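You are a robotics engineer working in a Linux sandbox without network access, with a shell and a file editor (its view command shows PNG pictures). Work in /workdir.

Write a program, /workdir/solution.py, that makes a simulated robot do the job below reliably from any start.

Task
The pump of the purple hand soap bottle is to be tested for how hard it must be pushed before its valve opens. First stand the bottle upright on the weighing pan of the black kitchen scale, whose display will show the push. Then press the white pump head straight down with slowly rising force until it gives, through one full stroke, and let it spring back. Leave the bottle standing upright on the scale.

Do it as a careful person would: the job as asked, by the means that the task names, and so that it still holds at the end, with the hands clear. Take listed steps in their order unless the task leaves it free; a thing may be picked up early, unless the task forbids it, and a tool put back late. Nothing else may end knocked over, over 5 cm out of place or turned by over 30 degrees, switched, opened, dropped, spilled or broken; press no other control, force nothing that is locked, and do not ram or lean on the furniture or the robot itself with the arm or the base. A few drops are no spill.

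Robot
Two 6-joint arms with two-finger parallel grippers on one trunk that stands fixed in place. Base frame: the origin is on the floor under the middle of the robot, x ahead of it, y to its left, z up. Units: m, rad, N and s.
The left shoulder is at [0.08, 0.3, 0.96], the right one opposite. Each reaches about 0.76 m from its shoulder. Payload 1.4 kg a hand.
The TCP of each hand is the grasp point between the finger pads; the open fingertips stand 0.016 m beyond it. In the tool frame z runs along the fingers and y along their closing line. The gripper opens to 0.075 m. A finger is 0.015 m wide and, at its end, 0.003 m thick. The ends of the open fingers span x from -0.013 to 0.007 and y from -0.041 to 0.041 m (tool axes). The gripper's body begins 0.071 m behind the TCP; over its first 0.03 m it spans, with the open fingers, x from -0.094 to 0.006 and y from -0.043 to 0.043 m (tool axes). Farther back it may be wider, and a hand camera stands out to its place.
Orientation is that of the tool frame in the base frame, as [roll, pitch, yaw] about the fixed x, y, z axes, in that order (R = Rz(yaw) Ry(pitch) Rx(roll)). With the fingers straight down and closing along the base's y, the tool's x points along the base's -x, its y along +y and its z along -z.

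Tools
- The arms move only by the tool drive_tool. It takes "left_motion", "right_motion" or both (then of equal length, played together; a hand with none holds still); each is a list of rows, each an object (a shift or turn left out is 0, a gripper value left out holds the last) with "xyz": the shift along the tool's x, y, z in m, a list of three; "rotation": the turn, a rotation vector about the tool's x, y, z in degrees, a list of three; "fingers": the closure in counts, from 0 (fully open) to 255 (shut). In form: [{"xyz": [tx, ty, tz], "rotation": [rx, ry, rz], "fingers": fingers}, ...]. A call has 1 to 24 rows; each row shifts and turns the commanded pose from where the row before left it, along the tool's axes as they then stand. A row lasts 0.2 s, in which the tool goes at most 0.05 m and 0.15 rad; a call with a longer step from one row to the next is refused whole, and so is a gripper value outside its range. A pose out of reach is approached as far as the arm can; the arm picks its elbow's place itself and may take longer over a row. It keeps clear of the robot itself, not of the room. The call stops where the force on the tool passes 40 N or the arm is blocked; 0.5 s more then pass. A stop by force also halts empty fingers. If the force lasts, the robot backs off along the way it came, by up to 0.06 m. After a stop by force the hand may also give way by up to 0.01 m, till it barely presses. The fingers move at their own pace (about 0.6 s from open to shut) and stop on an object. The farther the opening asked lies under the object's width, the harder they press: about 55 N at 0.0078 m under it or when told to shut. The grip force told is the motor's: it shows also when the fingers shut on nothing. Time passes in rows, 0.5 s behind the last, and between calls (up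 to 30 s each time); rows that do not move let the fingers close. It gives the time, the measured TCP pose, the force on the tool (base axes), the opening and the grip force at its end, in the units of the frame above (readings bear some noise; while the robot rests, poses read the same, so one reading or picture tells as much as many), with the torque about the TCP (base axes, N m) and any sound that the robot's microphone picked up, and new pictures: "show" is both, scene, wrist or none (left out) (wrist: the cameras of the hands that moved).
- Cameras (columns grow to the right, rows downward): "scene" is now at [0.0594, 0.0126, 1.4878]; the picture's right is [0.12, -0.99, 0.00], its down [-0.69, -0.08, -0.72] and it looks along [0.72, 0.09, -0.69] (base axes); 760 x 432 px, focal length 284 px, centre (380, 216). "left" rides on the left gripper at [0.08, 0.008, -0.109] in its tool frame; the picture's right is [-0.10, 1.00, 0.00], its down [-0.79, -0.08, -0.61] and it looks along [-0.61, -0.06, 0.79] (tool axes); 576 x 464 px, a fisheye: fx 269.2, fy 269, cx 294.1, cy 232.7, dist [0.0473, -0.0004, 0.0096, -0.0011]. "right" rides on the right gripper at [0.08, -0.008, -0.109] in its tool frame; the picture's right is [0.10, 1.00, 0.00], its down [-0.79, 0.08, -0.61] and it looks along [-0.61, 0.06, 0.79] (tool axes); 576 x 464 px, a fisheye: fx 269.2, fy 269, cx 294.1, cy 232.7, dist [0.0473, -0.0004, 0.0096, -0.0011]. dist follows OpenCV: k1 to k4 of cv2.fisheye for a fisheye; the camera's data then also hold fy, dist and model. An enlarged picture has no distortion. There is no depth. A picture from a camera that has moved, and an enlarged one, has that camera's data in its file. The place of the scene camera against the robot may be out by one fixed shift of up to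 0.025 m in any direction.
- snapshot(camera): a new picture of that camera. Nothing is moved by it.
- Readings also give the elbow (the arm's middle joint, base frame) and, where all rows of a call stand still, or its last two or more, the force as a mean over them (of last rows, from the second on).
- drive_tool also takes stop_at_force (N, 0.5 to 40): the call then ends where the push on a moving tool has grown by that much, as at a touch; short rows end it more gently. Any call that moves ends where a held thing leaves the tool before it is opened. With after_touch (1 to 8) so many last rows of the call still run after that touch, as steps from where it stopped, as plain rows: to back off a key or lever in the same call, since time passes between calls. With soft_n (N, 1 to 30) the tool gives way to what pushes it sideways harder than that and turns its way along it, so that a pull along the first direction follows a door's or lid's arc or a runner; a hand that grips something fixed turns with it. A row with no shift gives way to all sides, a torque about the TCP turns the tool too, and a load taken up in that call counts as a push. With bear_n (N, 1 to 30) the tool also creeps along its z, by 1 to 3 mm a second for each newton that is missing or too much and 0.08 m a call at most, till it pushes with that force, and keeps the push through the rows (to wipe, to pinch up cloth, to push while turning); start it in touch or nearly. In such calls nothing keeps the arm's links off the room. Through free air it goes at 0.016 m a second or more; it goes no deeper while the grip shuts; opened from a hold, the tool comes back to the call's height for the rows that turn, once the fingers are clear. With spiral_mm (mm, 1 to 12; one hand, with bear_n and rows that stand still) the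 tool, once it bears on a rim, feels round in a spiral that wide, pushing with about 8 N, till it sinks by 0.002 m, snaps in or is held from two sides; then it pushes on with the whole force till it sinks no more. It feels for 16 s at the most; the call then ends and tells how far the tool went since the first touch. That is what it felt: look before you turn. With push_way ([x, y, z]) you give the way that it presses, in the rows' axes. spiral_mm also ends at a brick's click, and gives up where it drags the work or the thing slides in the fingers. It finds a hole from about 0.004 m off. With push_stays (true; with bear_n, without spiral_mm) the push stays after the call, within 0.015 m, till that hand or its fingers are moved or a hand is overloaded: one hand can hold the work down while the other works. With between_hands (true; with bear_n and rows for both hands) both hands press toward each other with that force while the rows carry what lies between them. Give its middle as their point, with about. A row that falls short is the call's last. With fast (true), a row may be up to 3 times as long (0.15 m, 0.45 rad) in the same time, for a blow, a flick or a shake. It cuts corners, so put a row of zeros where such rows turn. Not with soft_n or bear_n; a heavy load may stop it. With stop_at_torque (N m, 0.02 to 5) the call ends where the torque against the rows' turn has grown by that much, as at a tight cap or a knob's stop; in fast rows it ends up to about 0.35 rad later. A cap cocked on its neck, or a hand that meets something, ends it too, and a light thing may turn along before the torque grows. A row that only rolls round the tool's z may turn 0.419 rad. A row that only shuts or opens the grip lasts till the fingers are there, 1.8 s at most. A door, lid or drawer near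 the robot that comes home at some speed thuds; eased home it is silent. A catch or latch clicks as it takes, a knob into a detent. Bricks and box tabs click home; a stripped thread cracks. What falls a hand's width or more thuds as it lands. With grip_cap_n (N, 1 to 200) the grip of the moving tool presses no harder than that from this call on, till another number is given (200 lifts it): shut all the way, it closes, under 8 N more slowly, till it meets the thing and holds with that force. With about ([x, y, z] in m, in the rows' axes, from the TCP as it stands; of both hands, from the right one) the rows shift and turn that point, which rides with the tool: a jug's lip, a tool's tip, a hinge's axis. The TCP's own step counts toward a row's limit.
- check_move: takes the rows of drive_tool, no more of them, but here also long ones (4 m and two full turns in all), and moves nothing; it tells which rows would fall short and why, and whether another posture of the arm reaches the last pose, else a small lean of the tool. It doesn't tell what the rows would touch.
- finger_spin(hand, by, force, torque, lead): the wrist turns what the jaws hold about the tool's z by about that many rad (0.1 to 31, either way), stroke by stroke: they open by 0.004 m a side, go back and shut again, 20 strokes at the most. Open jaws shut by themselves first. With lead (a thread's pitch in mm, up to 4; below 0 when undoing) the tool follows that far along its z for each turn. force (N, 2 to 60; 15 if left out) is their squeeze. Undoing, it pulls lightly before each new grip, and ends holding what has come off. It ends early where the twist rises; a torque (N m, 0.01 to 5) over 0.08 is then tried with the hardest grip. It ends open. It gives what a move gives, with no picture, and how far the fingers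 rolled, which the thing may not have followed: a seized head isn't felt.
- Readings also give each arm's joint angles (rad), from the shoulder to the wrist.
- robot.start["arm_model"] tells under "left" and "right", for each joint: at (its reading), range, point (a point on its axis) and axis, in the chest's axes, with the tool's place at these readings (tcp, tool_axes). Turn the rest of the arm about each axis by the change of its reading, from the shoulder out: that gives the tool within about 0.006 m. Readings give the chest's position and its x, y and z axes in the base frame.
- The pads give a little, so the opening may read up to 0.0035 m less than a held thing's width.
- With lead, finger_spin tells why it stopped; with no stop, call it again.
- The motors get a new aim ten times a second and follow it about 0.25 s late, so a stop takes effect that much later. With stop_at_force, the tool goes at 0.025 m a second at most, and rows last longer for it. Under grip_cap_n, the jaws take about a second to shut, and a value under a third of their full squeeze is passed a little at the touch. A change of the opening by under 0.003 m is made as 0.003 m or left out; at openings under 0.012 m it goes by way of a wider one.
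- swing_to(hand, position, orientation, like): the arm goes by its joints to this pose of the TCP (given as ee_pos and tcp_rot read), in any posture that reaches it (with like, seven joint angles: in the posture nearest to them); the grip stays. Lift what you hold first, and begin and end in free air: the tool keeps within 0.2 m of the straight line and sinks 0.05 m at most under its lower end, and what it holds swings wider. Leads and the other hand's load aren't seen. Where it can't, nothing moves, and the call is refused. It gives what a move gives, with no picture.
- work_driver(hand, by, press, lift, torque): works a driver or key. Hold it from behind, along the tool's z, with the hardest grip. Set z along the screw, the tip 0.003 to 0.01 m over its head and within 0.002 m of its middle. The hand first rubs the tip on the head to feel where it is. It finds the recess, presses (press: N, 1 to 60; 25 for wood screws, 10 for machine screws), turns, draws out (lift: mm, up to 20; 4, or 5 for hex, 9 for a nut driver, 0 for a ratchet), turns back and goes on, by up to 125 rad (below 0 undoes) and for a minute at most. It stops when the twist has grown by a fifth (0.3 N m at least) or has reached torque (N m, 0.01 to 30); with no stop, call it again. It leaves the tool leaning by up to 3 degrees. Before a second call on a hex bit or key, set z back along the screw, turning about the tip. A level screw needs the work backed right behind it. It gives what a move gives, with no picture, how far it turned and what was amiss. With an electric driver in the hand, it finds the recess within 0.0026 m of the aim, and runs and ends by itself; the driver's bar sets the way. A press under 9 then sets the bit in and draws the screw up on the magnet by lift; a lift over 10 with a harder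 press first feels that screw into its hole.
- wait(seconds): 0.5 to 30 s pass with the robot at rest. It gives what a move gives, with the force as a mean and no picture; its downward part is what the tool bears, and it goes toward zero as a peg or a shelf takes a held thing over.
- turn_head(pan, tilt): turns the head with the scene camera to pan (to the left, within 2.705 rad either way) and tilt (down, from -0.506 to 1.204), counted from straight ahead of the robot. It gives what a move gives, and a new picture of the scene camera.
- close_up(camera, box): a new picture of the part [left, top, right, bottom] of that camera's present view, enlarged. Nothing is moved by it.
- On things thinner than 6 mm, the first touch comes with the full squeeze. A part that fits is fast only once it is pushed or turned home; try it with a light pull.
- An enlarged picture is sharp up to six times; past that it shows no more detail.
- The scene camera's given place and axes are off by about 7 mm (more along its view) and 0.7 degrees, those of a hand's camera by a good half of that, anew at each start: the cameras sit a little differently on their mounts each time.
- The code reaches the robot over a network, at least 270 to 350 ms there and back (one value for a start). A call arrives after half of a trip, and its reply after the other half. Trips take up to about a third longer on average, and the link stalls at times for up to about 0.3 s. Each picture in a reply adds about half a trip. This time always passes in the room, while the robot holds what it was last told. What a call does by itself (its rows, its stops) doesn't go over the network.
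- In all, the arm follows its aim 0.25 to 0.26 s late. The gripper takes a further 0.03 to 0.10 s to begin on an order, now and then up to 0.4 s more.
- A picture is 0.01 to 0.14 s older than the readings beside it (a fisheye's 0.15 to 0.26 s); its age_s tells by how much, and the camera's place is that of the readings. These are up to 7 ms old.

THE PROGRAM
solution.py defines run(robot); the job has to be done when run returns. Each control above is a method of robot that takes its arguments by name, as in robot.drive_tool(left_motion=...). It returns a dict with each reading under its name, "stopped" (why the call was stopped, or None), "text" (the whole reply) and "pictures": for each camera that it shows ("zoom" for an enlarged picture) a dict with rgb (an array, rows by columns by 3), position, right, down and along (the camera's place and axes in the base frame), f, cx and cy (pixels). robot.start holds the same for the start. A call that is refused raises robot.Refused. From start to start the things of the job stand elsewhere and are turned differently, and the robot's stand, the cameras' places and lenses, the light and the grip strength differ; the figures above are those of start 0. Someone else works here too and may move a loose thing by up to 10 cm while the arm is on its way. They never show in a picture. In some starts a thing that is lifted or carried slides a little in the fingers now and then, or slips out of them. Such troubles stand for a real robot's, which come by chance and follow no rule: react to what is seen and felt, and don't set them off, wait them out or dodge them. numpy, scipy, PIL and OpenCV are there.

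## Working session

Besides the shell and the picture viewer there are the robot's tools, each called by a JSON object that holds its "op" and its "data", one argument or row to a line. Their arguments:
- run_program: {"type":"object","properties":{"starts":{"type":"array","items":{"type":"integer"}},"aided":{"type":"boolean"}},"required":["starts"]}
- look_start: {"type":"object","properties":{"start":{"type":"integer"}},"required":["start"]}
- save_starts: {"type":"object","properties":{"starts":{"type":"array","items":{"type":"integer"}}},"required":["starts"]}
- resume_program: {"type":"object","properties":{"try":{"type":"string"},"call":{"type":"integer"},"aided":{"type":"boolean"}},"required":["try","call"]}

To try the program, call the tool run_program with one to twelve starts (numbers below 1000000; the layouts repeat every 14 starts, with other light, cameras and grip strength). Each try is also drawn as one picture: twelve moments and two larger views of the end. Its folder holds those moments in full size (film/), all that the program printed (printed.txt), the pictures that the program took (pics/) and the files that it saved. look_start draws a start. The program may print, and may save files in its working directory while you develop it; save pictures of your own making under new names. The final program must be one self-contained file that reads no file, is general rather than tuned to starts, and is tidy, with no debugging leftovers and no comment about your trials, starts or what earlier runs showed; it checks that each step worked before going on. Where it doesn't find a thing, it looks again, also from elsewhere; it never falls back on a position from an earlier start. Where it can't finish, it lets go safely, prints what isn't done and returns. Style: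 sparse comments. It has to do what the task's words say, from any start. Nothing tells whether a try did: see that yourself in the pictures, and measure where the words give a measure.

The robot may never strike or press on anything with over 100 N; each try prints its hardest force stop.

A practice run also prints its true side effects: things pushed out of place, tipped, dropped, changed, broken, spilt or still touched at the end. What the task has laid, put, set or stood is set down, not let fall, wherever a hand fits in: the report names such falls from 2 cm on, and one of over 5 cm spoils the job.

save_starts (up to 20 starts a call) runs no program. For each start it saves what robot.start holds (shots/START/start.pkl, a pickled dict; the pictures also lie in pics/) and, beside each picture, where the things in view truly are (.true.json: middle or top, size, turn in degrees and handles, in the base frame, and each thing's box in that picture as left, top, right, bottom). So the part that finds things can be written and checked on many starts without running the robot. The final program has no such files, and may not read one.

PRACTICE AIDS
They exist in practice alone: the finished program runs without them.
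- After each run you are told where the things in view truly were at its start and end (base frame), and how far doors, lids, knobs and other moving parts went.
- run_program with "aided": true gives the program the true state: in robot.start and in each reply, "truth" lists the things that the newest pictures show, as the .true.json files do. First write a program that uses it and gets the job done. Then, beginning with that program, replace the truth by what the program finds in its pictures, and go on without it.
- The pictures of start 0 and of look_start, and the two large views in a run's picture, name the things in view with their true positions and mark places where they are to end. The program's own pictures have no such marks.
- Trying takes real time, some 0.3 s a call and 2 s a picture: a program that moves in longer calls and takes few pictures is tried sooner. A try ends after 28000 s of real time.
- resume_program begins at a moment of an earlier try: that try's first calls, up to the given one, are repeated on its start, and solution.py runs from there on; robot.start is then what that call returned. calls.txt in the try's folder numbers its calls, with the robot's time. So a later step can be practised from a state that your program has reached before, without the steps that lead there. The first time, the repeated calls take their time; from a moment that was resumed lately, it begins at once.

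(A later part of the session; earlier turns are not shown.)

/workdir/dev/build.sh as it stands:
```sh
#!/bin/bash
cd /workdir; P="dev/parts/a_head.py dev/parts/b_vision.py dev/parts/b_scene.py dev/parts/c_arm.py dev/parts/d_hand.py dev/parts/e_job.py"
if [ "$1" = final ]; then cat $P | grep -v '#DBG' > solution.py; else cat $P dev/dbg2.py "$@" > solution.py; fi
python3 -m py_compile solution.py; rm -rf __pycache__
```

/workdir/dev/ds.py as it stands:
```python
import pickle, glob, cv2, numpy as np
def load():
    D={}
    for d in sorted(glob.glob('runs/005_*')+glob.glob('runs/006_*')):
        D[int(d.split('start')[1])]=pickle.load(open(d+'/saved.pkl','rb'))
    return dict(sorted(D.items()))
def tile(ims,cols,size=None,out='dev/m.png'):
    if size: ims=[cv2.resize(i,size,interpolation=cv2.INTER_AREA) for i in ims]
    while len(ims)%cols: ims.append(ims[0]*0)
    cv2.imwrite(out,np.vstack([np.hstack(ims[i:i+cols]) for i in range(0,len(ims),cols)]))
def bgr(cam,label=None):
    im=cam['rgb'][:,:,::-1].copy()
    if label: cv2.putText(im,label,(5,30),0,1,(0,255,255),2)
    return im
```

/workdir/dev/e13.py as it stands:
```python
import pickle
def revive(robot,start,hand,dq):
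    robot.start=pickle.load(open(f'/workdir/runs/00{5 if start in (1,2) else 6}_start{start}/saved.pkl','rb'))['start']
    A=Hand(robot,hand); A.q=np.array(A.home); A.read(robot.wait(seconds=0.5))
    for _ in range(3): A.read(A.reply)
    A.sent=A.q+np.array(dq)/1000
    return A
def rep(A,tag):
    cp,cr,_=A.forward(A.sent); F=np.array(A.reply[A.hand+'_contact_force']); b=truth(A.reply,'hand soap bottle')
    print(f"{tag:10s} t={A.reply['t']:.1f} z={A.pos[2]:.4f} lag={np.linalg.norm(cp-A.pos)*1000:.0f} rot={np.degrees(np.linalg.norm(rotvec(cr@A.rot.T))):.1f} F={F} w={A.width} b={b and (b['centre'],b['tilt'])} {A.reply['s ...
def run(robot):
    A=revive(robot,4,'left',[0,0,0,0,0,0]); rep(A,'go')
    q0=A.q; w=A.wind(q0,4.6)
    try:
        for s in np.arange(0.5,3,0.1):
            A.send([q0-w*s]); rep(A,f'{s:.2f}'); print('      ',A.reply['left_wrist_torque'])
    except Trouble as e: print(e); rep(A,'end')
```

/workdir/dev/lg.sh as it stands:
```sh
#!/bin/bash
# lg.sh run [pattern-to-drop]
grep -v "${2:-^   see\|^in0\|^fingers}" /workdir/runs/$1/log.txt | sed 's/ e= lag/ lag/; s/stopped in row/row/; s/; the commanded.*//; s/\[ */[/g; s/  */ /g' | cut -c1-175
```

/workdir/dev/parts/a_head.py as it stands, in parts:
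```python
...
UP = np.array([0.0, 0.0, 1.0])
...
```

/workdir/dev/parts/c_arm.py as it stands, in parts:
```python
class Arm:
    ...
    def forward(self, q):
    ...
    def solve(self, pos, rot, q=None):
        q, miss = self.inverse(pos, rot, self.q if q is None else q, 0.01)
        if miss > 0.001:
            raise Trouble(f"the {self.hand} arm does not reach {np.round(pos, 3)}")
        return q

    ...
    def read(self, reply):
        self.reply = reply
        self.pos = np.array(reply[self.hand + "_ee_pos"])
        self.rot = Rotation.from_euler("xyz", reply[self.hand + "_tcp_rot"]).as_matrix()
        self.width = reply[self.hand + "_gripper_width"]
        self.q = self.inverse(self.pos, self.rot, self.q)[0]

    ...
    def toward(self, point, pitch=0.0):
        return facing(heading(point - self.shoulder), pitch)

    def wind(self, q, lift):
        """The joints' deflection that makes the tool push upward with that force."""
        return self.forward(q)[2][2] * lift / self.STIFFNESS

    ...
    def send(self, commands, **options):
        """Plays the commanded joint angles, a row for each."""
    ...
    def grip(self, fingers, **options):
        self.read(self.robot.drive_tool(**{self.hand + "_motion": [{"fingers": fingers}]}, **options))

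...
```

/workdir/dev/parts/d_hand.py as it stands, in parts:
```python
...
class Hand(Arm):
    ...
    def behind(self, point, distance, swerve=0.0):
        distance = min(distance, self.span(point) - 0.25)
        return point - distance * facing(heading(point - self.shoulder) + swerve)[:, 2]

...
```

```bash
cd /workdir; python3 - <<'EOF'
s=open('dev/e12.py').read()
s=s[:s.index('def run')]+'''def run(robot):
    A=revive(robot,4,'left',[0,0,0,0,0,0]); rep(A,'go')
    q0=A.q; w=A.wind(q0,4.6); p0,r0=A.pos,A.rot
    def sw(q,tag):
        p,r,_=A.forward(q)
        try:
            o=robot.swing_to(hand='left',position=p.tolist(),orientation=Rotation.from_matrix(r).as_euler('xyz').tolist(),like=o0['left_joint angles'])
            A.read(o); A.sent=q; rep(A,tag); print('     ',o['text'][:300].replace(chr(10),' | '))
        except robot.Refused as e: print(tag,e)
    o0=A.reply
    sw(q0+w*0.7,'0.7')
    sw(q0+w,'1.0')
    q1=A.solve(p0+0.03*UP,r0); sw(q1+w,'up')
    A.read(robot.wait(seconds=1.0)); rep(A,' wait')
    q2=A.solve(p0+0.03*UP+[0,0.04,0],r0); sw(q2+w,'side')
    sw(q0+w*0.8,'down'); sw(q0,'off')
'''
open('dev/e13.py','w').write(s)
EOF
dev/build.sh dev/e13.py
```

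```text
(no output)
```

{"op": "resume_program", "data": {
  "try": "028_start18",
  "call": 25,
  "aided": true
}}

```text
start 18: the program ran to its end; ended at 55 s after 8 calls; force stops 0; side effects: soap pump is still touched; picture: runs/033_start18/film.png
truly, at the start (base frame, m): hand soap bottle middle [0.6, 0.019, 0.997], turned -90.0 degrees; kitchen scale pan top [0.618, 0.239, 0.932], turned -90.0 degrees; soap pump middle [0.603, 0.011, 1.121], slid to -0.0 (shut 0.0, open 0.013); kitchen scale tare button middle [0.514, 0.184, 0.933], slid to -0.0 (shut 0.0, open 0.002); disposal switch middle [0.318, -0.42, 0.78], turned to -6.0 degrees (shut -6.0, open 6.0); kitchen scale middle [0.6, 0.239, 0.923], turned -90.0 degrees; soap pump collar middle [0.6, 0.019, 1.009], turned -90.0 degrees
truly, at the end (base frame, m): hand soap bottle middle [0.604, 0.034, 0.998], turned -50.0 degrees; soap pump middle [0.608, 0.028, 1.119], slid to 0.0018 (shut 0.0, open 0.013); soap pump collar middle [0.603, 0.034, 1.01], turned -50.0 degrees; kitchen scale middle [0.6, 0.239, 0.923], turned -90.0 degrees; disposal switch middle [0.318, -0.42, 0.78], turned to -6.0 degrees (shut -6.0, open 6.0); spray button middle [0.664, -0.633, 1.156], slid to -0.0 (shut 0.0, open 0.003); spray head middle [0.683, -0.644, 1.15], slid to -0.0 (shut 0.0, open 0.07)
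truly, parts that move: soap pump slides from 0 (shut) to 13 (open) mm: -0 at the start, -0 to 1.8 on the way, 1.8 at the end; kitchen scale tare button slides from 0 (shut) to 2 (open) mm: -0 at the start, -0 to -0 on the way, -0 at the end; disposal switch turns from -6 (shut) to 6 (open) degrees: -6 at the start, -6 to -6 on the way, -6 at the end; spray button slides from 0 (shut) to 3 (open) mm: -0 at the start, -0 to -0 on the way, -0 at the end; spray head slides from 0 (shut) to 70 (open) mm: -0 at the start, -0 to -0 on the way, -0 at the end
58, 0.014, 1.1026] | left_tcp_rot: [-0.585, 1.428, -1.077] | left_contact_force: [-0.4, 0.3, -4.1] | left_wrist_torque: [-0.05, -0.07, 0.03] | left_gripper_width: 0.033 | left_gripper_force: 43.6 | left_joint angles: [0.494, 0.38, 0.0, 1.785, -0.712, 1.576, 0.079] | left_elbow: [0.1641, 
1.0        t=48.9 z=1.1034 lag=56 rot=9.5 F=[-1.9  1.2 -5. ] w=0.033 b=([0.6, 0.019, 0.997], 0) 
      t: 48.9 | left_ee_pos: [0.5857, 0.0137, 1.1034] | left_tcp_rot: [-0.574, 1.427, -1.068] | left_contact_force: [-1.9, 1.2, -5.0] | left_wrist_torque: [-0.01, 0.0, -0.01] | left_gripper_width: 0.033 | left_gripper_force: 43.9 | left_joint angles: [0.496, 0.38, 0.0, 1.784, -0.714, 1.576, 0.079] | left_elbow: [0.1641, 
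up         t=50.0 z=1.1121 lag=78 rot=11.2 F=[  0.5  -0.3 -10.9] w=0.033 b=([0.6, 0.018, 1.004], 2) 
      t: 50.0 | left_ee_pos: [0.5884, 0.0124, 1.1121] | left_tcp_rot: [-0.715, 1.451, -1.208] | left_contact_force: [0.5, -0.3, -10.9] | left_wrist_torque: [-0.12, -0.21, 0.01] | left_gripper_width: 0.033 | left_gripper_force: 43.4 | left_joint angles: [0.494, 0.374, 0.0, 1.726, -0.62, 1.576, 0.079] | left_elbow: [0.163,
 wait      t=51.9 z=1.1123 lag=78 rot=11.2 F=[ 1.2 -0.8 -8.7] w=0.033 b=([0.6, 0.018, 1.004], 2) 
side       t=53.0 z=1.1351 lag=55 rot=8.6 F=[ 7.1 -3.  -3.2] w=0.0351 b=([0.606, 0.068, 0.998], 1) 
      t: 53.0 | left_ee_pos: [0.5886, 0.0532, 1.1351] | left_tcp_rot: [-0.499, 1.416, -0.99] | left_contact_force: [7.1, -3.0, -3.2] | left_wrist_torque: [-0.03, 0.01, -0.05] | left_gripper_width: 0.0351 | left_gripper_force: 0.3 | left_joint angles: [0.408, 0.295, 0.0, 1.784, -0.644, 1.496, 0.086] | left_elbow: [0.149, 
down       t=54.1 z=1.1355 lag=15 rot=3.4 F=[-6.   5.8 -1.8] w=0.0172 b=([0.603, 0.034, 0.998], 2) 
      t: 54.1 | left_ee_pos: [0.5848, 0.0242, 1.1355] | left_tcp_rot: [-0.293, 1.362, -0.771] | left_contact_force: [-6.0, 5.8, -1.8] | left_wrist_torque: [0.31, 0.05, -0.09] | left_gripper_width: 0.0172 | left_gripper_force: 41.3 | left_joint angles: [0.482, 0.342, 0.0, 1.784, -0.754, 1.581, 0.059] | left_elbow: [0.156,
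off        t=55.2 z=1.1314 lag=33 rot=5.1 F=[-1.1  3.1  3.5] w=0.0172 b=([0.604, 0.034, 0.998], 2) 
      t: 55.2 | left_ee_pos: [0.5863, 0.0232, 1.1314] | left_tcp_rot: [-0.307, 1.363, -0.78] | left_contact_force: [-1.1, 3.1, 3.5] | left_wrist_torque: [0.19, 0.04, -0.1] | left_gripper_width: 0.0172 | left_gripper_force: 41.6 | left_joint angles: [0.485, 0.354, 0.0, 1.782, -0.763, 1.588, 0.061] | left_elbow: [0.1589, 0
```

```bash
cd /workdir; python3 - <<'EOF'
s=open('dev/e12.py').read()
s=s[:s.index('def run')]+'''def run(robot):
    A=revive(robot,4,'left',[0,0,0,0,0,0]); rep(A,'go')
    q0=A.q; w=A.wind(q0,4.6); p0,r0=A.pos,A.rot
    print(A.limits.T, q0)
    def sw(q,tag):
        p,r,_=A.forward(q)
        try:
            o=robot.swing_to(hand='left',position=p.tolist(),orientation=Rotation.from_matrix(r).as_euler('xyz').tolist(),like=A.reply['left_joint angles'])
            A.read(o); A.sent=q; rep(A,tag)
        except robot.Refused as e: print(tag,e)
    sw(q0+w*0.7,'0.7')
    A.send([A.sent]); rep(A,'drive0')
    A.read(robot.wait(seconds=1.0)); rep(A,' wait')
    for s in (0,-1,-2,-3,-4,-2,0): sw(q0+w*s,str(s))
    A.grip(0); rep(A,'open')
    sw(A.solve(A.behind(p0,0.05),r0),'back50')
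    sw(A.solve(A.behind(p0,0.15),r0),'back100')
    sw(A.solve(A.behind(p0,0.15)+[0,0.22,0.0],A.toward(A.behind(p0,0.15)+[0,0.22,0.0])),'side220')
    sw(A.sent,'same')
    sw(A.sent+[0.002,0,0,0,0,0],'tiny')
    A.send([A.sent]); rep(A,'drive0')
'''
open('dev/e13.py','w').write(s)
EOF
dev/build.sh dev/e13.py
```

```text
(no output)
```

{"op": "resume_program", "data": {
  "try": "028_start18",
  "call": 25,
  "aided": true
}}

```text
start 18: the program crashed; ended at 50 s after 3 calls; force stops 0; side effects: soap collar is still touched; picture: runs/034_start18/film.png
truly, at the start (base frame, m): hand soap bottle middle [0.6, 0.019, 0.997], turned -90.0 degrees; kitchen scale pan top [0.618, 0.239, 0.932], turned -90.0 degrees; soap pump middle [0.603, 0.011, 1.121], slid to -0.0 (shut 0.0, open 0.013); kitchen scale tare button middle [0.514, 0.184, 0.933], slid to -0.0 (shut 0.0, open 0.002); disposal switch middle [0.318, -0.42, 0.78], turned to -6.0 degrees (shut -6.0, open 6.0); kitchen scale middle [0.6, 0.239, 0.923], turned -90.0 degrees; soap pump collar middle [0.6, 0.019, 1.009], turned -90.0 degrees
truly, at the end (base frame, m): hand soap bottle middle [0.6, 0.019, 0.997], turned -90.0 degrees; soap pump middle [0.602, 0.011, 1.121], slid to -0.0 (shut 0.0, open 0.013); soap pump collar middle [0.6, 0.019, 1.009], turned -90.0 degrees; kitchen scale middle [0.6, 0.239, 0.923], turned -90.0 degrees; disposal switch middle [0.318, -0.42, 0.78], turned to -6.0 degrees (shut -6.0, open 6.0); spray button middle [0.664, -0.633, 1.156], slid to -0.0 (shut 0.0, open 0.003); spray head middle [0.683, -0.644, 1.15], slid to -0.0 (shut 0.0, open 0.07)
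truly, parts that move: soap pump slides from 0 (shut) to 13 (open) mm: -0 at the start, -0 to -0 on the way, -0 at the end; kitchen scale tare button slides from 0 (shut) to 2 (open) mm: -0 at the start, -0 to -0 on the way, -0 at the end; disposal switch turns from -6 (shut) to 6 (open) degrees: -6 at the start, -6 to -6 on the way, -6 at the end; spray button slides from 0 (shut) to 3 (open) mm: -0 at the start, -0 to -0 on the way, -0 at the end; spray head slides from 0 (shut) to 70 (open) mm: -0 at the start, -0 to -0 on the way, -0 at the end
go         t=46.7 z=1.0998 lag=0 rot=0.0 F=[0.1 0.3 1.7] w=0.033 b=([0.6, 0.019, 0.997], 0) 
[[-2.5831 -1.5359  0.0349 -1.5359  0.0349 -2.0595]
 [ 3.0194  2.0595  3.0543  1.5359  3.1067  2.0595]] [ 0.4942  0.3822  1.7876 -0.7122  1.5756  0.078 ]
0.7        t=47.8 z=1.1026 lag=39 rot=6.6 F=[ 3.7 -1.9 -2.7] w=0.033 b=([0.6, 0.019, 0.997], 0) 
Traceback (most recent call last):
  File "solution.py", line 988, in run
    A.send([A.sent]); rep(A,'drive0')
    ~~~~~~^^^^^^^^^^
  File "solution.py", line 457, in send
    raise Trouble(f"the {self.hand} arm was stopped: {self.reply['stopped'] or 'out of reach'}")
<run_path>.Trouble: the left arm was stopped: stopped in row 1 (left hand): the arm was blocked; the commanded pose is now the measured one
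```

```bash
cd /workdir; python3 - <<'EOF'
s=open('dev/e13.py').read()
s=s.replace("""    sw(q0+w*0.7,'0.7')
    A.send([A.sent]); rep(A,'drive0')
""","""    sw(q0+w*0.4,'0.4')
    A.send([A.sent]); rep(A,'drive0')
    A.send([q0+w*0.5]); rep(A,'drive.5')
    A.send([q0]); rep(A,'drive 0')
""")
open('dev/e13.py','w').write(s)
EOF
dev/build.sh dev/e13.py
```

```text
(no output)
```

{"op": "resume_program", "data": {
  "try": "028_start18",
  "call": 25,
  "aided": true
}}

```text
start 18: the program ran to its end; ended at 69 s after 20 calls; force stops 0; side effects: none; picture: runs/035_start18/film.png
truly, at the start (base frame, m): hand soap bottle middle [0.6, 0.019, 0.997], turned -90.0 degrees; kitchen scale pan top [0.618, 0.239, 0.932], turned -90.0 degrees; soap pump middle [0.603, 0.011, 1.121], slid to -0.0 (shut 0.0, open 0.013); kitchen scale tare button middle [0.514, 0.184, 0.933], slid to -0.0 (shut 0.0, open 0.002); disposal switch middle [0.318, -0.42, 0.78], turned to -6.0 degrees (shut -6.0, open 6.0); kitchen scale middle [0.6, 0.239, 0.923], turned -90.0 degrees; soap pump collar middle [0.6, 0.019, 1.009], turned -90.0 degrees
truly, at the end (base frame, m): hand soap bottle middle [0.6, 0.019, 0.997], turned -90.0 degrees; kitchen scale pan top [0.618, 0.239, 0.932], turned -90.0 degrees; soap pump middle [0.602, 0.011, 1.121], slid to -0.0 (shut 0.0, open 0.013); kitchen scale tare button middle [0.514, 0.184, 0.933], slid to -0.0 (shut 0.0, open 0.002); kitchen scale middle [0.6, 0.239, 0.923], turned -90.0 degrees; soap pump collar middle [0.6, 0.019, 1.009], turned -90.0 degrees; disposal switch middle [0.318, -0.42, 0.78], turned to -6.0 degrees (shut -6.0, open 6.0); spray button middle [0.664, -0.633, 1.156], slid to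 -0.0 (shut 0.0, open 0.003); spray head middle [0.683, -0.644, 1.15], slid to -0.0 (shut 0.0, open 0.07)
truly, parts that move: soap pump slides from 0 (shut) to 13 (open) mm: -0 at the start, -0 to -0 on the way, -0 at the end; kitchen scale tare button slides from 0 (shut) to 2 (open) mm: -0 at the start, -0 to -0 on the way, -0 at the end; disposal switch turns from -6 (shut) to 6 (open) degrees: -6 at the start, -6 to -6 on the way, -6 at the end; spray button slides from 0 (shut) to 3 (open) mm: -0 at the start, -0 to -0 on the way, -0 at the end; spray head slides from 0 (shut) to 70 (open) mm: -0 at the start, -0 to -0 on the way, -0 at the end
go         t=46.7 z=1.0998 lag=0 rot=0.0 F=[0.1 0.3 1.8] w=0.033 b=([0.6, 0.019, 0.997], 0) 
[[-2.5831 -1.5359  0.0349 -1.5359  0.0349 -2.0595]
 [ 3.0194  2.0595  3.0543  1.5359  3.1067  2.0595]] [ 0.4942  0.3822  1.7876 -0.7122  1.5756  0.078 ]
0.4        t=47.8 z=1.1018 lag=22 rot=3.7 F=[ 0.5  0.3 -3.5] w=0.033 b=([0.6, 0.019, 0.997], 0) 
drive0     t=48.9 z=1.1015 lag=22 rot=3.7 F=[ 0.2  0.  -1.8] w=0.033 b=([0.6, 0.019, 0.997], 0) 
drive.5    t=50.0 z=1.1018 lag=28 rot=4.7 F=[-0.5  0.5 -2.8] w=0.033 b=([0.6, 0.019, 0.997], 0) 
drive 0    t=51.0 z=1.1001 lag=0 rot=0.1 F=[ 0.8 -0.3  0.8] w=0.033 b=([0.6, 0.019, 0.997], 0) 
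 wait      t=52.9 z=1.1003 lag=1 rot=0.2 F=[-1.6  0.2  1.1] w=0.033 b=([0.6, 0.019, 0.997], 0) 
0          t=54.0 z=1.1005 lag=1 rot=0.2 F=[0.4 0.5 0.5] w=0.033 b=([0.6, 0.019, 0.997], 0) 
-1         t=55.1 z=1.0971 lag=57 rot=9.6 F=[-0.4  0.   3.6] w=0.033 b=([0.6, 0.019, 0.997], 0) 
-2         t=56.2 z=1.0932 lag=111 rot=19.0 F=[ 3.6 -1.9  8.5] w=0.033 b=([0.6, 0.019, 0.997], 0) 
-3         t=57.3 z=1.0895 lag=165 rot=28.3 F=[ 1.1 -1.  12.1] w=0.033 b=([0.6, 0.019, 0.997], 0) 
-4         t=58.4 z=1.0838 lag=215 rot=37.1 F=[ 2.7 -0.9 18. ] w=0.033 b=([0.6, 0.019, 0.997], 0) 
-2         t=59.6 z=1.0924 lag=111 rot=18.5 F=[-0.3 -0.3  8.8] w=0.033 b=([0.6, 0.019, 0.997], 0) 
0          t=60.7 z=1.1003 lag=1 rot=0.2 F=[-0.1  0.7 -1. ] w=0.033 b=([0.6, 0.019, 0.997], 0) 
open       t=62.0 z=1.1001 lag=0 rot=0.2 F=[ 0.4 -0.4  0.6] w=0.0749 b=([0.6, 0.019, 0.997], 0) 
back50     t=63.2 z=1.0943 lag=7 rot=1.2 F=[ 5.2 -3.5  0. ] w=0.0749 b=([0.6, 0.019, 0.997], 0) 
back100    t=64.5 z=1.0956 lag=5 rot=1.0 F=[ 3.4 -1.   1.8] w=0.0749 b=([0.6, 0.019, 0.997], 0) 
side220    t=65.9 z=1.1023 lag=5 rot=0.8 F=[ 4.2 -1.1 -1.2] w=0.0749 b=([0.6, 0.019, 0.997], 0) 
same       t=67.0 z=1.1032 lag=5 rot=0.8 F=[3.1 0.1 2.1] w=0.0749 b=([0.6, 0.019, 0.997], 0) 
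tiny       t=68.0 z=1.1031 lag=5 rot=0.7 F=[ 2.5 -1.6  1. ] w=0.0749 b=([0.6, 0.019, 0.997], 0) 
drive0     t=69.1 z=1.1030 lag=5 rot=0.6 F=[ 0.   0.5 -0.5] w=0.0749 b=([0.6, 0.019, 0.997], 0)
```

```bash
cd /workdir; ls shots | tr '\n' ' '; python3 - <<'EOF'
import json,glob,numpy as np,pickle
for s in range(14):
    f=glob.glob(f'shots/{s}/pics/*scene*.true.json')
    if not f: print(s,'none'); continue
    t=json.load(open(f[0])); t=t if isinstance(t,list) else t.get('things',t)
    d={x['name']:x for x in t}
    b=np.array(d['hand soap bottle']['centre']); k=np.array(d['kitchen scale']['centre']); p=k+[0.018,0,0]
    st=pickle.load(open(f'shots/{s}/start.pkl','rb'))
    L=np.array(st['arm_model']['left']['point'][0])+st['chest position']; R=np.array(st['arm_model']['right']['point'][0])+st['chest position']
    sp=lambda v:[round(float(np.linalg.norm((v-S)[:2])),3) for S in (L,R)]
    print(s,'bottle',b[:2],d['hand soap bottle']['yaw'],sp(b),'pan',p[:2].round(3),d['kitchen scale']['yaw'],sp(p),L.round(3))
EOF
```

```text
0 1 10 11 12 13 14 15 16 17 18 19 2 3 4 5 6 7 8 9 0 bottle [ 0.6   -0.145] -90.0 [0.7, 0.562] pan [0.618 0.075] -90.0 [0.602, 0.672] [0.06  0.3   0.919]Traceback (most recent call last):
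  File "<stdin>", line 7, in <module>
KeyError: 'kitchen scale'
```

```bash
cd /workdir; dev/lg.sh 026_start22 | tail -42; dev/lg.sh 026_start21 | tail -40
```

```text
 held [1.1 0. -4.3] 0.64 [-3.6 -0.3]
track [-0.1 0.1 -0. ] 0.89
carry r t=46.8 p=[0.6148 0.0243 1.1238] e=[-1.4 1.5 2.1] lag=58 pitch=-3.0 L=4.6 Fz=-7.0 w=0.0328 | ([0.616, 0.018, 1.03], -70.0, 1) -0.0 
 held [0.1 -0.2 -4.4] 0.67 [-2.9 -0.3]
track [-0. -0.3 -0. ] 0.75
down r t=52.1 p=[0.6161 0.0248 1.1066] e=[0.3 0.3 1.8] lag=12 pitch=-3.2 L=0.0 Fz=-0.1 w=0.0328 | ([0.618, 0.019, 1.015], -70.0, 1) -0.0 
open r t=53.8 p=[0.6164 0.0242 1.1064] lag=12 pitch=-3.2 L=0.0 Fz=-0.5 w=0.0749 | ([0.618, 0.019, 1.015], -71.0, 0) -0.0 
scale [0.6169 0.0141 0.9294] -0.2 0.82
bottle [0.6175 0.0141 0.9294] [1. 0. -0.] 21 0.45
near l t=70.4 p=[0.4386 0.1059 1.0878] lag=5 pitch=0.4 L=0.0 Fz=-1.2 w=0.0749 | ([0.618, 0.019, 1.015], -71.0, 0) -0.0 
track [-0.3 0.2 -0. ] 0.74
bottle [0.6179 0.0142 0.9294] [1. -0. -0.] 20 0.45
ov0,0.02 l t=79.4 p=[0.5073 0.0635 1.2003] lag=3 pitch=-1.5 L=0.0 Fz=-2.8 w=0.0 | ([0.618, 0.019, 1.015], -71.0, 0) -0.0 
ov0.4,0.025 l t=83.5 p=[0.5631 0.0576 1.2066] lag=13 pitch=-0.2 L=0.0 Fz=1.7 w=0.0 | ([0.618, 0.019, 1.015], -71.0, 0) -0.0 
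ov0.8,0.022 l t=88.0 p=[0.5933 0.0431 1.2033] lag=7 pitch=1.3 L=0.0 Fz=-6.8 w=0.0 | ([0.618, 0.019, 1.015], -71.0, 0) -0.0 
ov1,0.012 l t=90.6 p=[0.6029 0.0248 1.1919] lag=6 pitch=1.3 L=0.0 Fz=-4.8 w=0.0 | ([0.618, 0.019, 1.015], -71.0, 0) -0.0 
ov1,0.005 l t=96.8 p=[0.6043 0.0251 1.1829] lag=7 pitch=0.8 L=0.0 Fz=1.4 w=0.0 | ([0.618, 0.019, 1.015], -71.0, 0) -0.0 
ov1,0.004 l t=102.8 p=[0.6048 0.0276 1.1795] lag=6 pitch=0.5 L=0.0 Fz=-2.0 w=0.0 | ([0.618, 0.019, 1.015], -71.0, 0) -0.0 
give 0.00848441591215111 [0.2238 0.7163 0.8264 0.0483 0.4812 -0.1361]
press l t=104.9 p=[0.6056 0.0272 1.1731] lag=13 pitch=1.1 L=-1.5 Fz=0.3 w=0.0 | ([0.618, 0.019, 1.015], -71.0, 0) 0.0005 
 stroke 0.6 0.76 [-0.7 -1.5 -1.7] [-0. 0.2]
press l t=107.7 p=[0.6055 0.0266 1.1715] lag=24 pitch=1.3 L=-3.0 Fz=6.3 w=0.0 | ([0.618, 0.019, 1.015], -71.0, 0) 0.0013 
 stroke 2.0 0.76 [0.4 -0.4 -0.7] [0.1 0.4]
press l t=110.5 p=[0.6056 0.0268 1.1691] lag=34 pitch=1.7 L=-4.5 Fz=1.8 w=0.0 | ([0.618, 0.019, 1.015], -71.0, 0) 0.003 
 stroke 3.1 0.78 [0.2 -0.2 -0.6] [0.2 0.3]
press l t=113.3 p=[0.6072 0.0257 1.165 ] lag=42 pitch=1.6 L=-6.0 Fz=4.1 w=0.0 | ([0.618, 0.019, 1.015], -71.0, 0) 0.0063 
 stroke 6.3 0.79 [0.1 -0.1 -0.6] [0.3 0.1]
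press l t=116.2 p=[0.606 0.0267 1.1649] lag=54 pitch=1.9 L=-7.5 Fz=6.7 w=0.0 | ([0.618, 0.019, 1.015], -71.0, 0) 0.006 
 stroke 6.3 0.77 [0.3 -0.1 -0.9] [0.3 0.2]
press l t=119.2 p=[0.6064 0.0262 1.1615] lag=63 pitch=2.0 L=-9.0 Fz=3.5 w=0.0 | ([0.618, 0.019, 1.015], -71.0, 0) 0.0081 
 stroke 8.2 0.79 [0.3 0.3 -0.5] [0.4 0.2]
press l t=122.0 p=[0.607 0.026 1.1589] lag=73 pitch=2.1 L=-10.5 Fz=10.9 w=0.0 | ([0.618, 0.019, 1.015], -71.0, 0) 0.0108 
 stroke 10.8 0.8 [0.3 -0.4 -0.6] [0.6 0.2]
press l t=124.8 p=[0.6065 0.025 1.1579] lag=84 pitch=2.4 L=-12.0 Fz=8.7 w=0.0 | ([0.618, 0.019, 1.015], -71.0, 0) 0.0108 
 stroke 10.9 0.79 [-0.6 -0.5 -1. ] [0.7 0.1]
through 19.200000000000003
through l t=131.9 p=[0.6065 0.0254 1.1574] lag=83 pitch=2.2 L=-12.0 Fz=11.8 w=0.0 | ([0.618, 0.019, 1.015], -71.0, 0) 0.0118 
 stroke 11.8 0.8 [-0. 0.2 -0. ] [0.7 0.2]
off l t=137.0 p=[0.6082 0.0259 1.1906] lag=3 pitch=0.9 L=0.0 Fz=-6.2 w=0.0 | ([0.618, 0.019, 1.015], -71.0, 0) -0.0 
 stroke 3.1 0.6 [-0.1 -0.2 -1. ] [0. -0.4]
scale [0.6171 0.0141 0.9291] -0.2 0.81
bottle [0.6178 0.0143 0.9291] [1. 0. -0.] 20 0.48
near l t=343.3 p=[0.5456 0.1635 1.0787] lag=16 pitch=0.8 L=0.0 Fz=-1.1 w=0.0748 | ([0.727, 0.094, 1.015], 37.0, 0) -0.0 
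track [-0.1 -0.4 -0. ] 0.73
bottle [0.7339 0.1158 0.9379] [16. 8. -0.] 135 0.41
ov0,0.02 l t=354.3 p=[0.6308 0.1284 1.1748] lag=13 pitch=3.8 L=0.0 Fz=-3.0 w=0.0 | ([0.727, 0.094, 1.015], 37.0, 0) -0.0 
ov0.4,0.025 l t=357.0 p=[0.6754 0.1109 1.1797] lag=11 pitch=4.2 L=0.0 Fz=-4.3 w=0.0 | ([0.727, 0.094, 1.015], 37.0, 0) -0.0 
ov0.8,0.022 l t=363.3 p=[0.7074 0.0995 1.1775] lag=16 pitch=3.7 L=0.0 Fz=-4.3 w=0.0 | ([0.727, 0.094, 1.015], 37.0, 0) -0.0 
TROUBLE the left arm does not reach [0.726 0.094 1.168]
scale [0.7182 0.1084 0.9379] 0.2 0.83
bottle [0.7331 0.1153 0.9379] [15. 7. 0.] 136 0.39
near l t=379.6 p=[0.5522 0.158 1.0989] lag=16 pitch=0.9 L=0.0 Fz=-2.7 w=0.0748 | ([0.727, 0.094, 1.015], 37.0, 0) -0.0 
track [-0.1 -0.3 -0. ] 0.77
bottle [0.7322 0.1138 0.9379] [14. 6. 0.] 141 0.32
ov0,0.02 l t=390.3 p=[0.6268 0.1276 1.171 ] lag=20 pitch=5.1 L=0.0 Fz=2.9 w=0.0 | ([0.727, 0.094, 1.015], 37.0, 0) -0.0 
ov0.4,0.025 l t=394.0 p=[0.6776 0.1104 1.1812] lag=12 pitch=3.5 L=0.0 Fz=-4.5 w=0.0 | ([0.727, 0.094, 1.015], 37.0, 0) -0.0 
ov0.8,0.022 l t=397.6 p=[0.7042 0.1008 1.1767] lag=9 pitch=4.0 L=0.0 Fz=-2.0 w=0.0 | ([0.727, 0.094, 1.015], 37.0, 0) -0.0 
TROUBLE the left arm does not reach [0.728 0.095 1.168]
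scale [0.7183 0.1084 0.938 ] 0.2 0.84
bottle [0.7261 0.1132 0.938 ] [8. 5. 0.] 128 0.35
near l t=414.3 p=[0.5461 0.1571 1.0952] lag=17 pitch=1.4 L=0.0 Fz=0.8 w=0.0748 | ([0.727, 0.094, 1.015], 37.0, 0) -0.0 
track [-0.1 -0.3 -0. ] 0.7
bottle [0.7267 0.1129 0.938 ] [9. 5. -0.] 126 0.36
ov0,0.02 l t=425.3 p=[0.629 0.1278 1.1626] lag=3 pitch=6.0 L=0.0 Fz=0.5 w=0.0 | ([0.727, 0.094, 1.015], 37.0, 0) -0.0 
ov0.4,0.025 l t=428.0 p=[0.6766 0.1097 1.182 ] lag=11 pitch=4.9 L=0.0 Fz=-6.2 w=0.0 | ([0.727, 0.094, 1.015], 37.0, 0) -0.0 
ov0.8,0.022 l t=434.0 p=[0.7056 0.1007 1.1668] lag=11 pitch=5.7 L=0.0 Fz=-3.6 w=0.0 | ([0.727, 0.094, 1.015], 37.0, 0) -0.0 
ov1,0.012 l t=439.9 p=[0.7269 0.0936 1.153 ] lag=3 pitch=4.6 L=0.0 Fz=-1.0 w=0.0 | ([0.727, 0.094, 1.015], 37.0, 0) 0.0002 
ov1,0.005 l t=445.9 p=[0.7286 0.094 1.1532] lag=2 pitch=3.8 L=0.0 Fz=4.7 w=0.0 | ([0.727, 0.094, 1.015], 37.0, 0) -0.0 
ov1,0.004 l t=451.8 p=[0.7287 0.0934 1.1521] lag=4 pitch=2.6 L=0.0 Fz=-5.6 w=0.0 | ([0.727, 0.094, 1.015], 37.0, 0) 0.0001 
give 0.014311419013848092 [0.3039 0.868 0.6367 0.1107 1.5786 -0.0396]
press l t=453.8 p=[0.7292 0.092 1.1497] lag=21 pitch=3.2 L=-1.5 Fz=-2.5 w=0.0 | ([0.727, 0.094, 1.015], 37.0, 0) 0.0017 
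 stroke 1.8 0.72 [0.9 -1.4 -0.5] [0.7 -0.2]
press l t=456.7 p=[0.7295 0.0908 1.148 ] lag=41 pitch=3.3 L=-3.0 Fz=5.4 w=0.0 | ([0.728, 0.093, 1.015], 37.0, 1) 0.0033 
 stroke 3.3 0.72 [0.2 -1. -1.1] [1.3 -0.7]
press l t=459.7 p=[0.7296 0.0913 1.1449] lag=59 pitch=3.7 L=-4.5 Fz=-0.8 w=0.0 | ([0.728, 0.093, 1.015], 37.0, 1) 0.0051 
 stroke 4.8 0.76 [-0. -0.1 -0.7] [1.6 -0.7]
through 19.200000000000003
through l t=477.6 p=[0.7313 0.0911 1.1441] lag=58 pitch=3.2 L=-4.5 Fz=3.0 w=0.0 | ([0.728, 0.093, 1.015], 37.0, 1) 0.0061 
 stroke 6.0 0.72 [0.9 1.1 0.2] [2. -1.2]
TROUBLE the left arm does not reach [0.731 0.091 1.173]
scale [0.7182 0.1083 0.938 ] 0.3 0.82
bottle [0.7349 0.1139 0.938 ] [17. 6. -0.] 129 0.34
```

```bash
cd /workdir; python3 - <<'EOF'
import json,glob,numpy as np,pickle
for s in range(14):
    d={}
    for f in glob.glob(f'shots/{s}/pics/*.true.json'):
        t=json.load(open(f)); t=t if isinstance(t,list) else t.get('things',t)
        d.update({x['name']:x for x in t})
    b=np.array(d['hand soap bottle']['centre']) if 'hand soap bottle' in d else None
    k=np.array(d['kitchen scale']['centre']) if 'kitchen scale' in d else None
    L=np.array([0.06,0.3,0]); R=L*[1,-1,1]
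    sp=lambda v:None if v is None else [round(float(np.linalg.norm((v-S)[:2])),3) for S in (L,R)]
    p=None if k is None else k+[0.018,0,0]
    print(s,'bottle',b,sp(b),'pan',p,sp(p), list(d) if k is None else '')
EOF
cat dev/vlib.py | head -30
```

```text
0 bottle [ 0.6   -0.145  0.997] [0.7, 0.562] pan [0.618 0.075 0.923] [0.602, 0.672] 
1 bottle [ 0.712 -0.08   0.997] [0.755, 0.688] pan None None ['hand soap bottle', 'kitchen scale pan', 'soap pump', 'disposal switch', 'left base unit door', 'kitchen scale tare button']
2 bottle [ 0.43  -0.13   0.997] [0.567, 0.407] pan [0.448 0.09  0.923] [0.441, 0.55] 
3 bottle [0.6   0.13  0.997] [0.566, 0.69] pan [0.618 0.35  0.923] [0.56, 0.857] 
4 bottle [0.6   0.019 0.997] [0.609, 0.627] pan [0.618 0.239 0.923] [0.561, 0.776] 
5 bottle [ 0.542 -0.13   0.997] [0.646, 0.511] pan [0.56  0.09  0.923] [0.542, 0.634] 
6 bottle [0.6   0.097 0.997] [0.577, 0.67] pan [0.618 0.317 0.923] [0.558, 0.832] 
7 bottle [ 0.699 -0.13   0.997] [0.77, 0.661] pan None None ['hand soap bottle', 'kitchen scale pan', 'soap pump', 'disposal switch', 'left base unit door']
8 bottle [ 0.6   -0.203  0.997] [0.738, 0.549] pan [0.618 0.017 0.923] [0.626, 0.642] 
9 bottle [ 0.502 -0.08   0.997] [0.583, 0.494] pan [0.52  0.14  0.923] [0.487, 0.637] 
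10 bottle [0.6   0.052 0.997] [0.594, 0.645] pan [0.618 0.272 0.923] [0.559, 0.799] 
11 bottle [ 0.542 -0.08   0.997] [0.614, 0.53] pan [0.56  0.14  0.923] [0.525, 0.666] 
12 bottle [ 0.667 -0.18   0.997] [0.774, 0.619] pan None None ['hand soap bottle', 'kitchen scale pan', 'soap pump', 'disposal switch', 'kitchen scale tare button']
13 bottle [ 0.667 -0.18   0.997] [0.774, 0.619] pan None None ['hand soap bottle', 'kitchen scale pan', 'soap pump', 'disposal switch', 'kitchen scale tare button']
import sys; sys.path.insert(0,'dev')
exec(open('dev/parts/a_head.py').read()); exec(open("dev/parts/b_vision.py").read()); exec(open("dev/parts/b_scene.py").read())
from ds import load, tile, bgr
np.set_printoptions(precision=4,suppress=True,linewidth=200)
def truth(o,name):
    for t in o.get('truth',[]):
        if t['name']==name: return t
def draw(view,shape,pose,label='',up=2,gain=True):
    im=np.nan_to_num(view.rgb)
    if gain: im=im*min(3,150/np.percentile(im,80))
    im=cv2.resize(np.clip(im,0,255).astype(np.uint8)[:,:,::-1],None,fx=up,fy=up,interpolation=cv2.INTER_CUBIC)
    if pose is not None:
        _,px,n=shape.outline(view,pose)
        for p in (px+0.5)*up-0.5: cv2.circle(im,tuple(np.round(p*16).astype(int)),12,(0,255,0),-1,cv2.LINE_AA,4)
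    cv2.putText(im,label,(5,22),0,0.7,(0,255,255),2)
    return im
```

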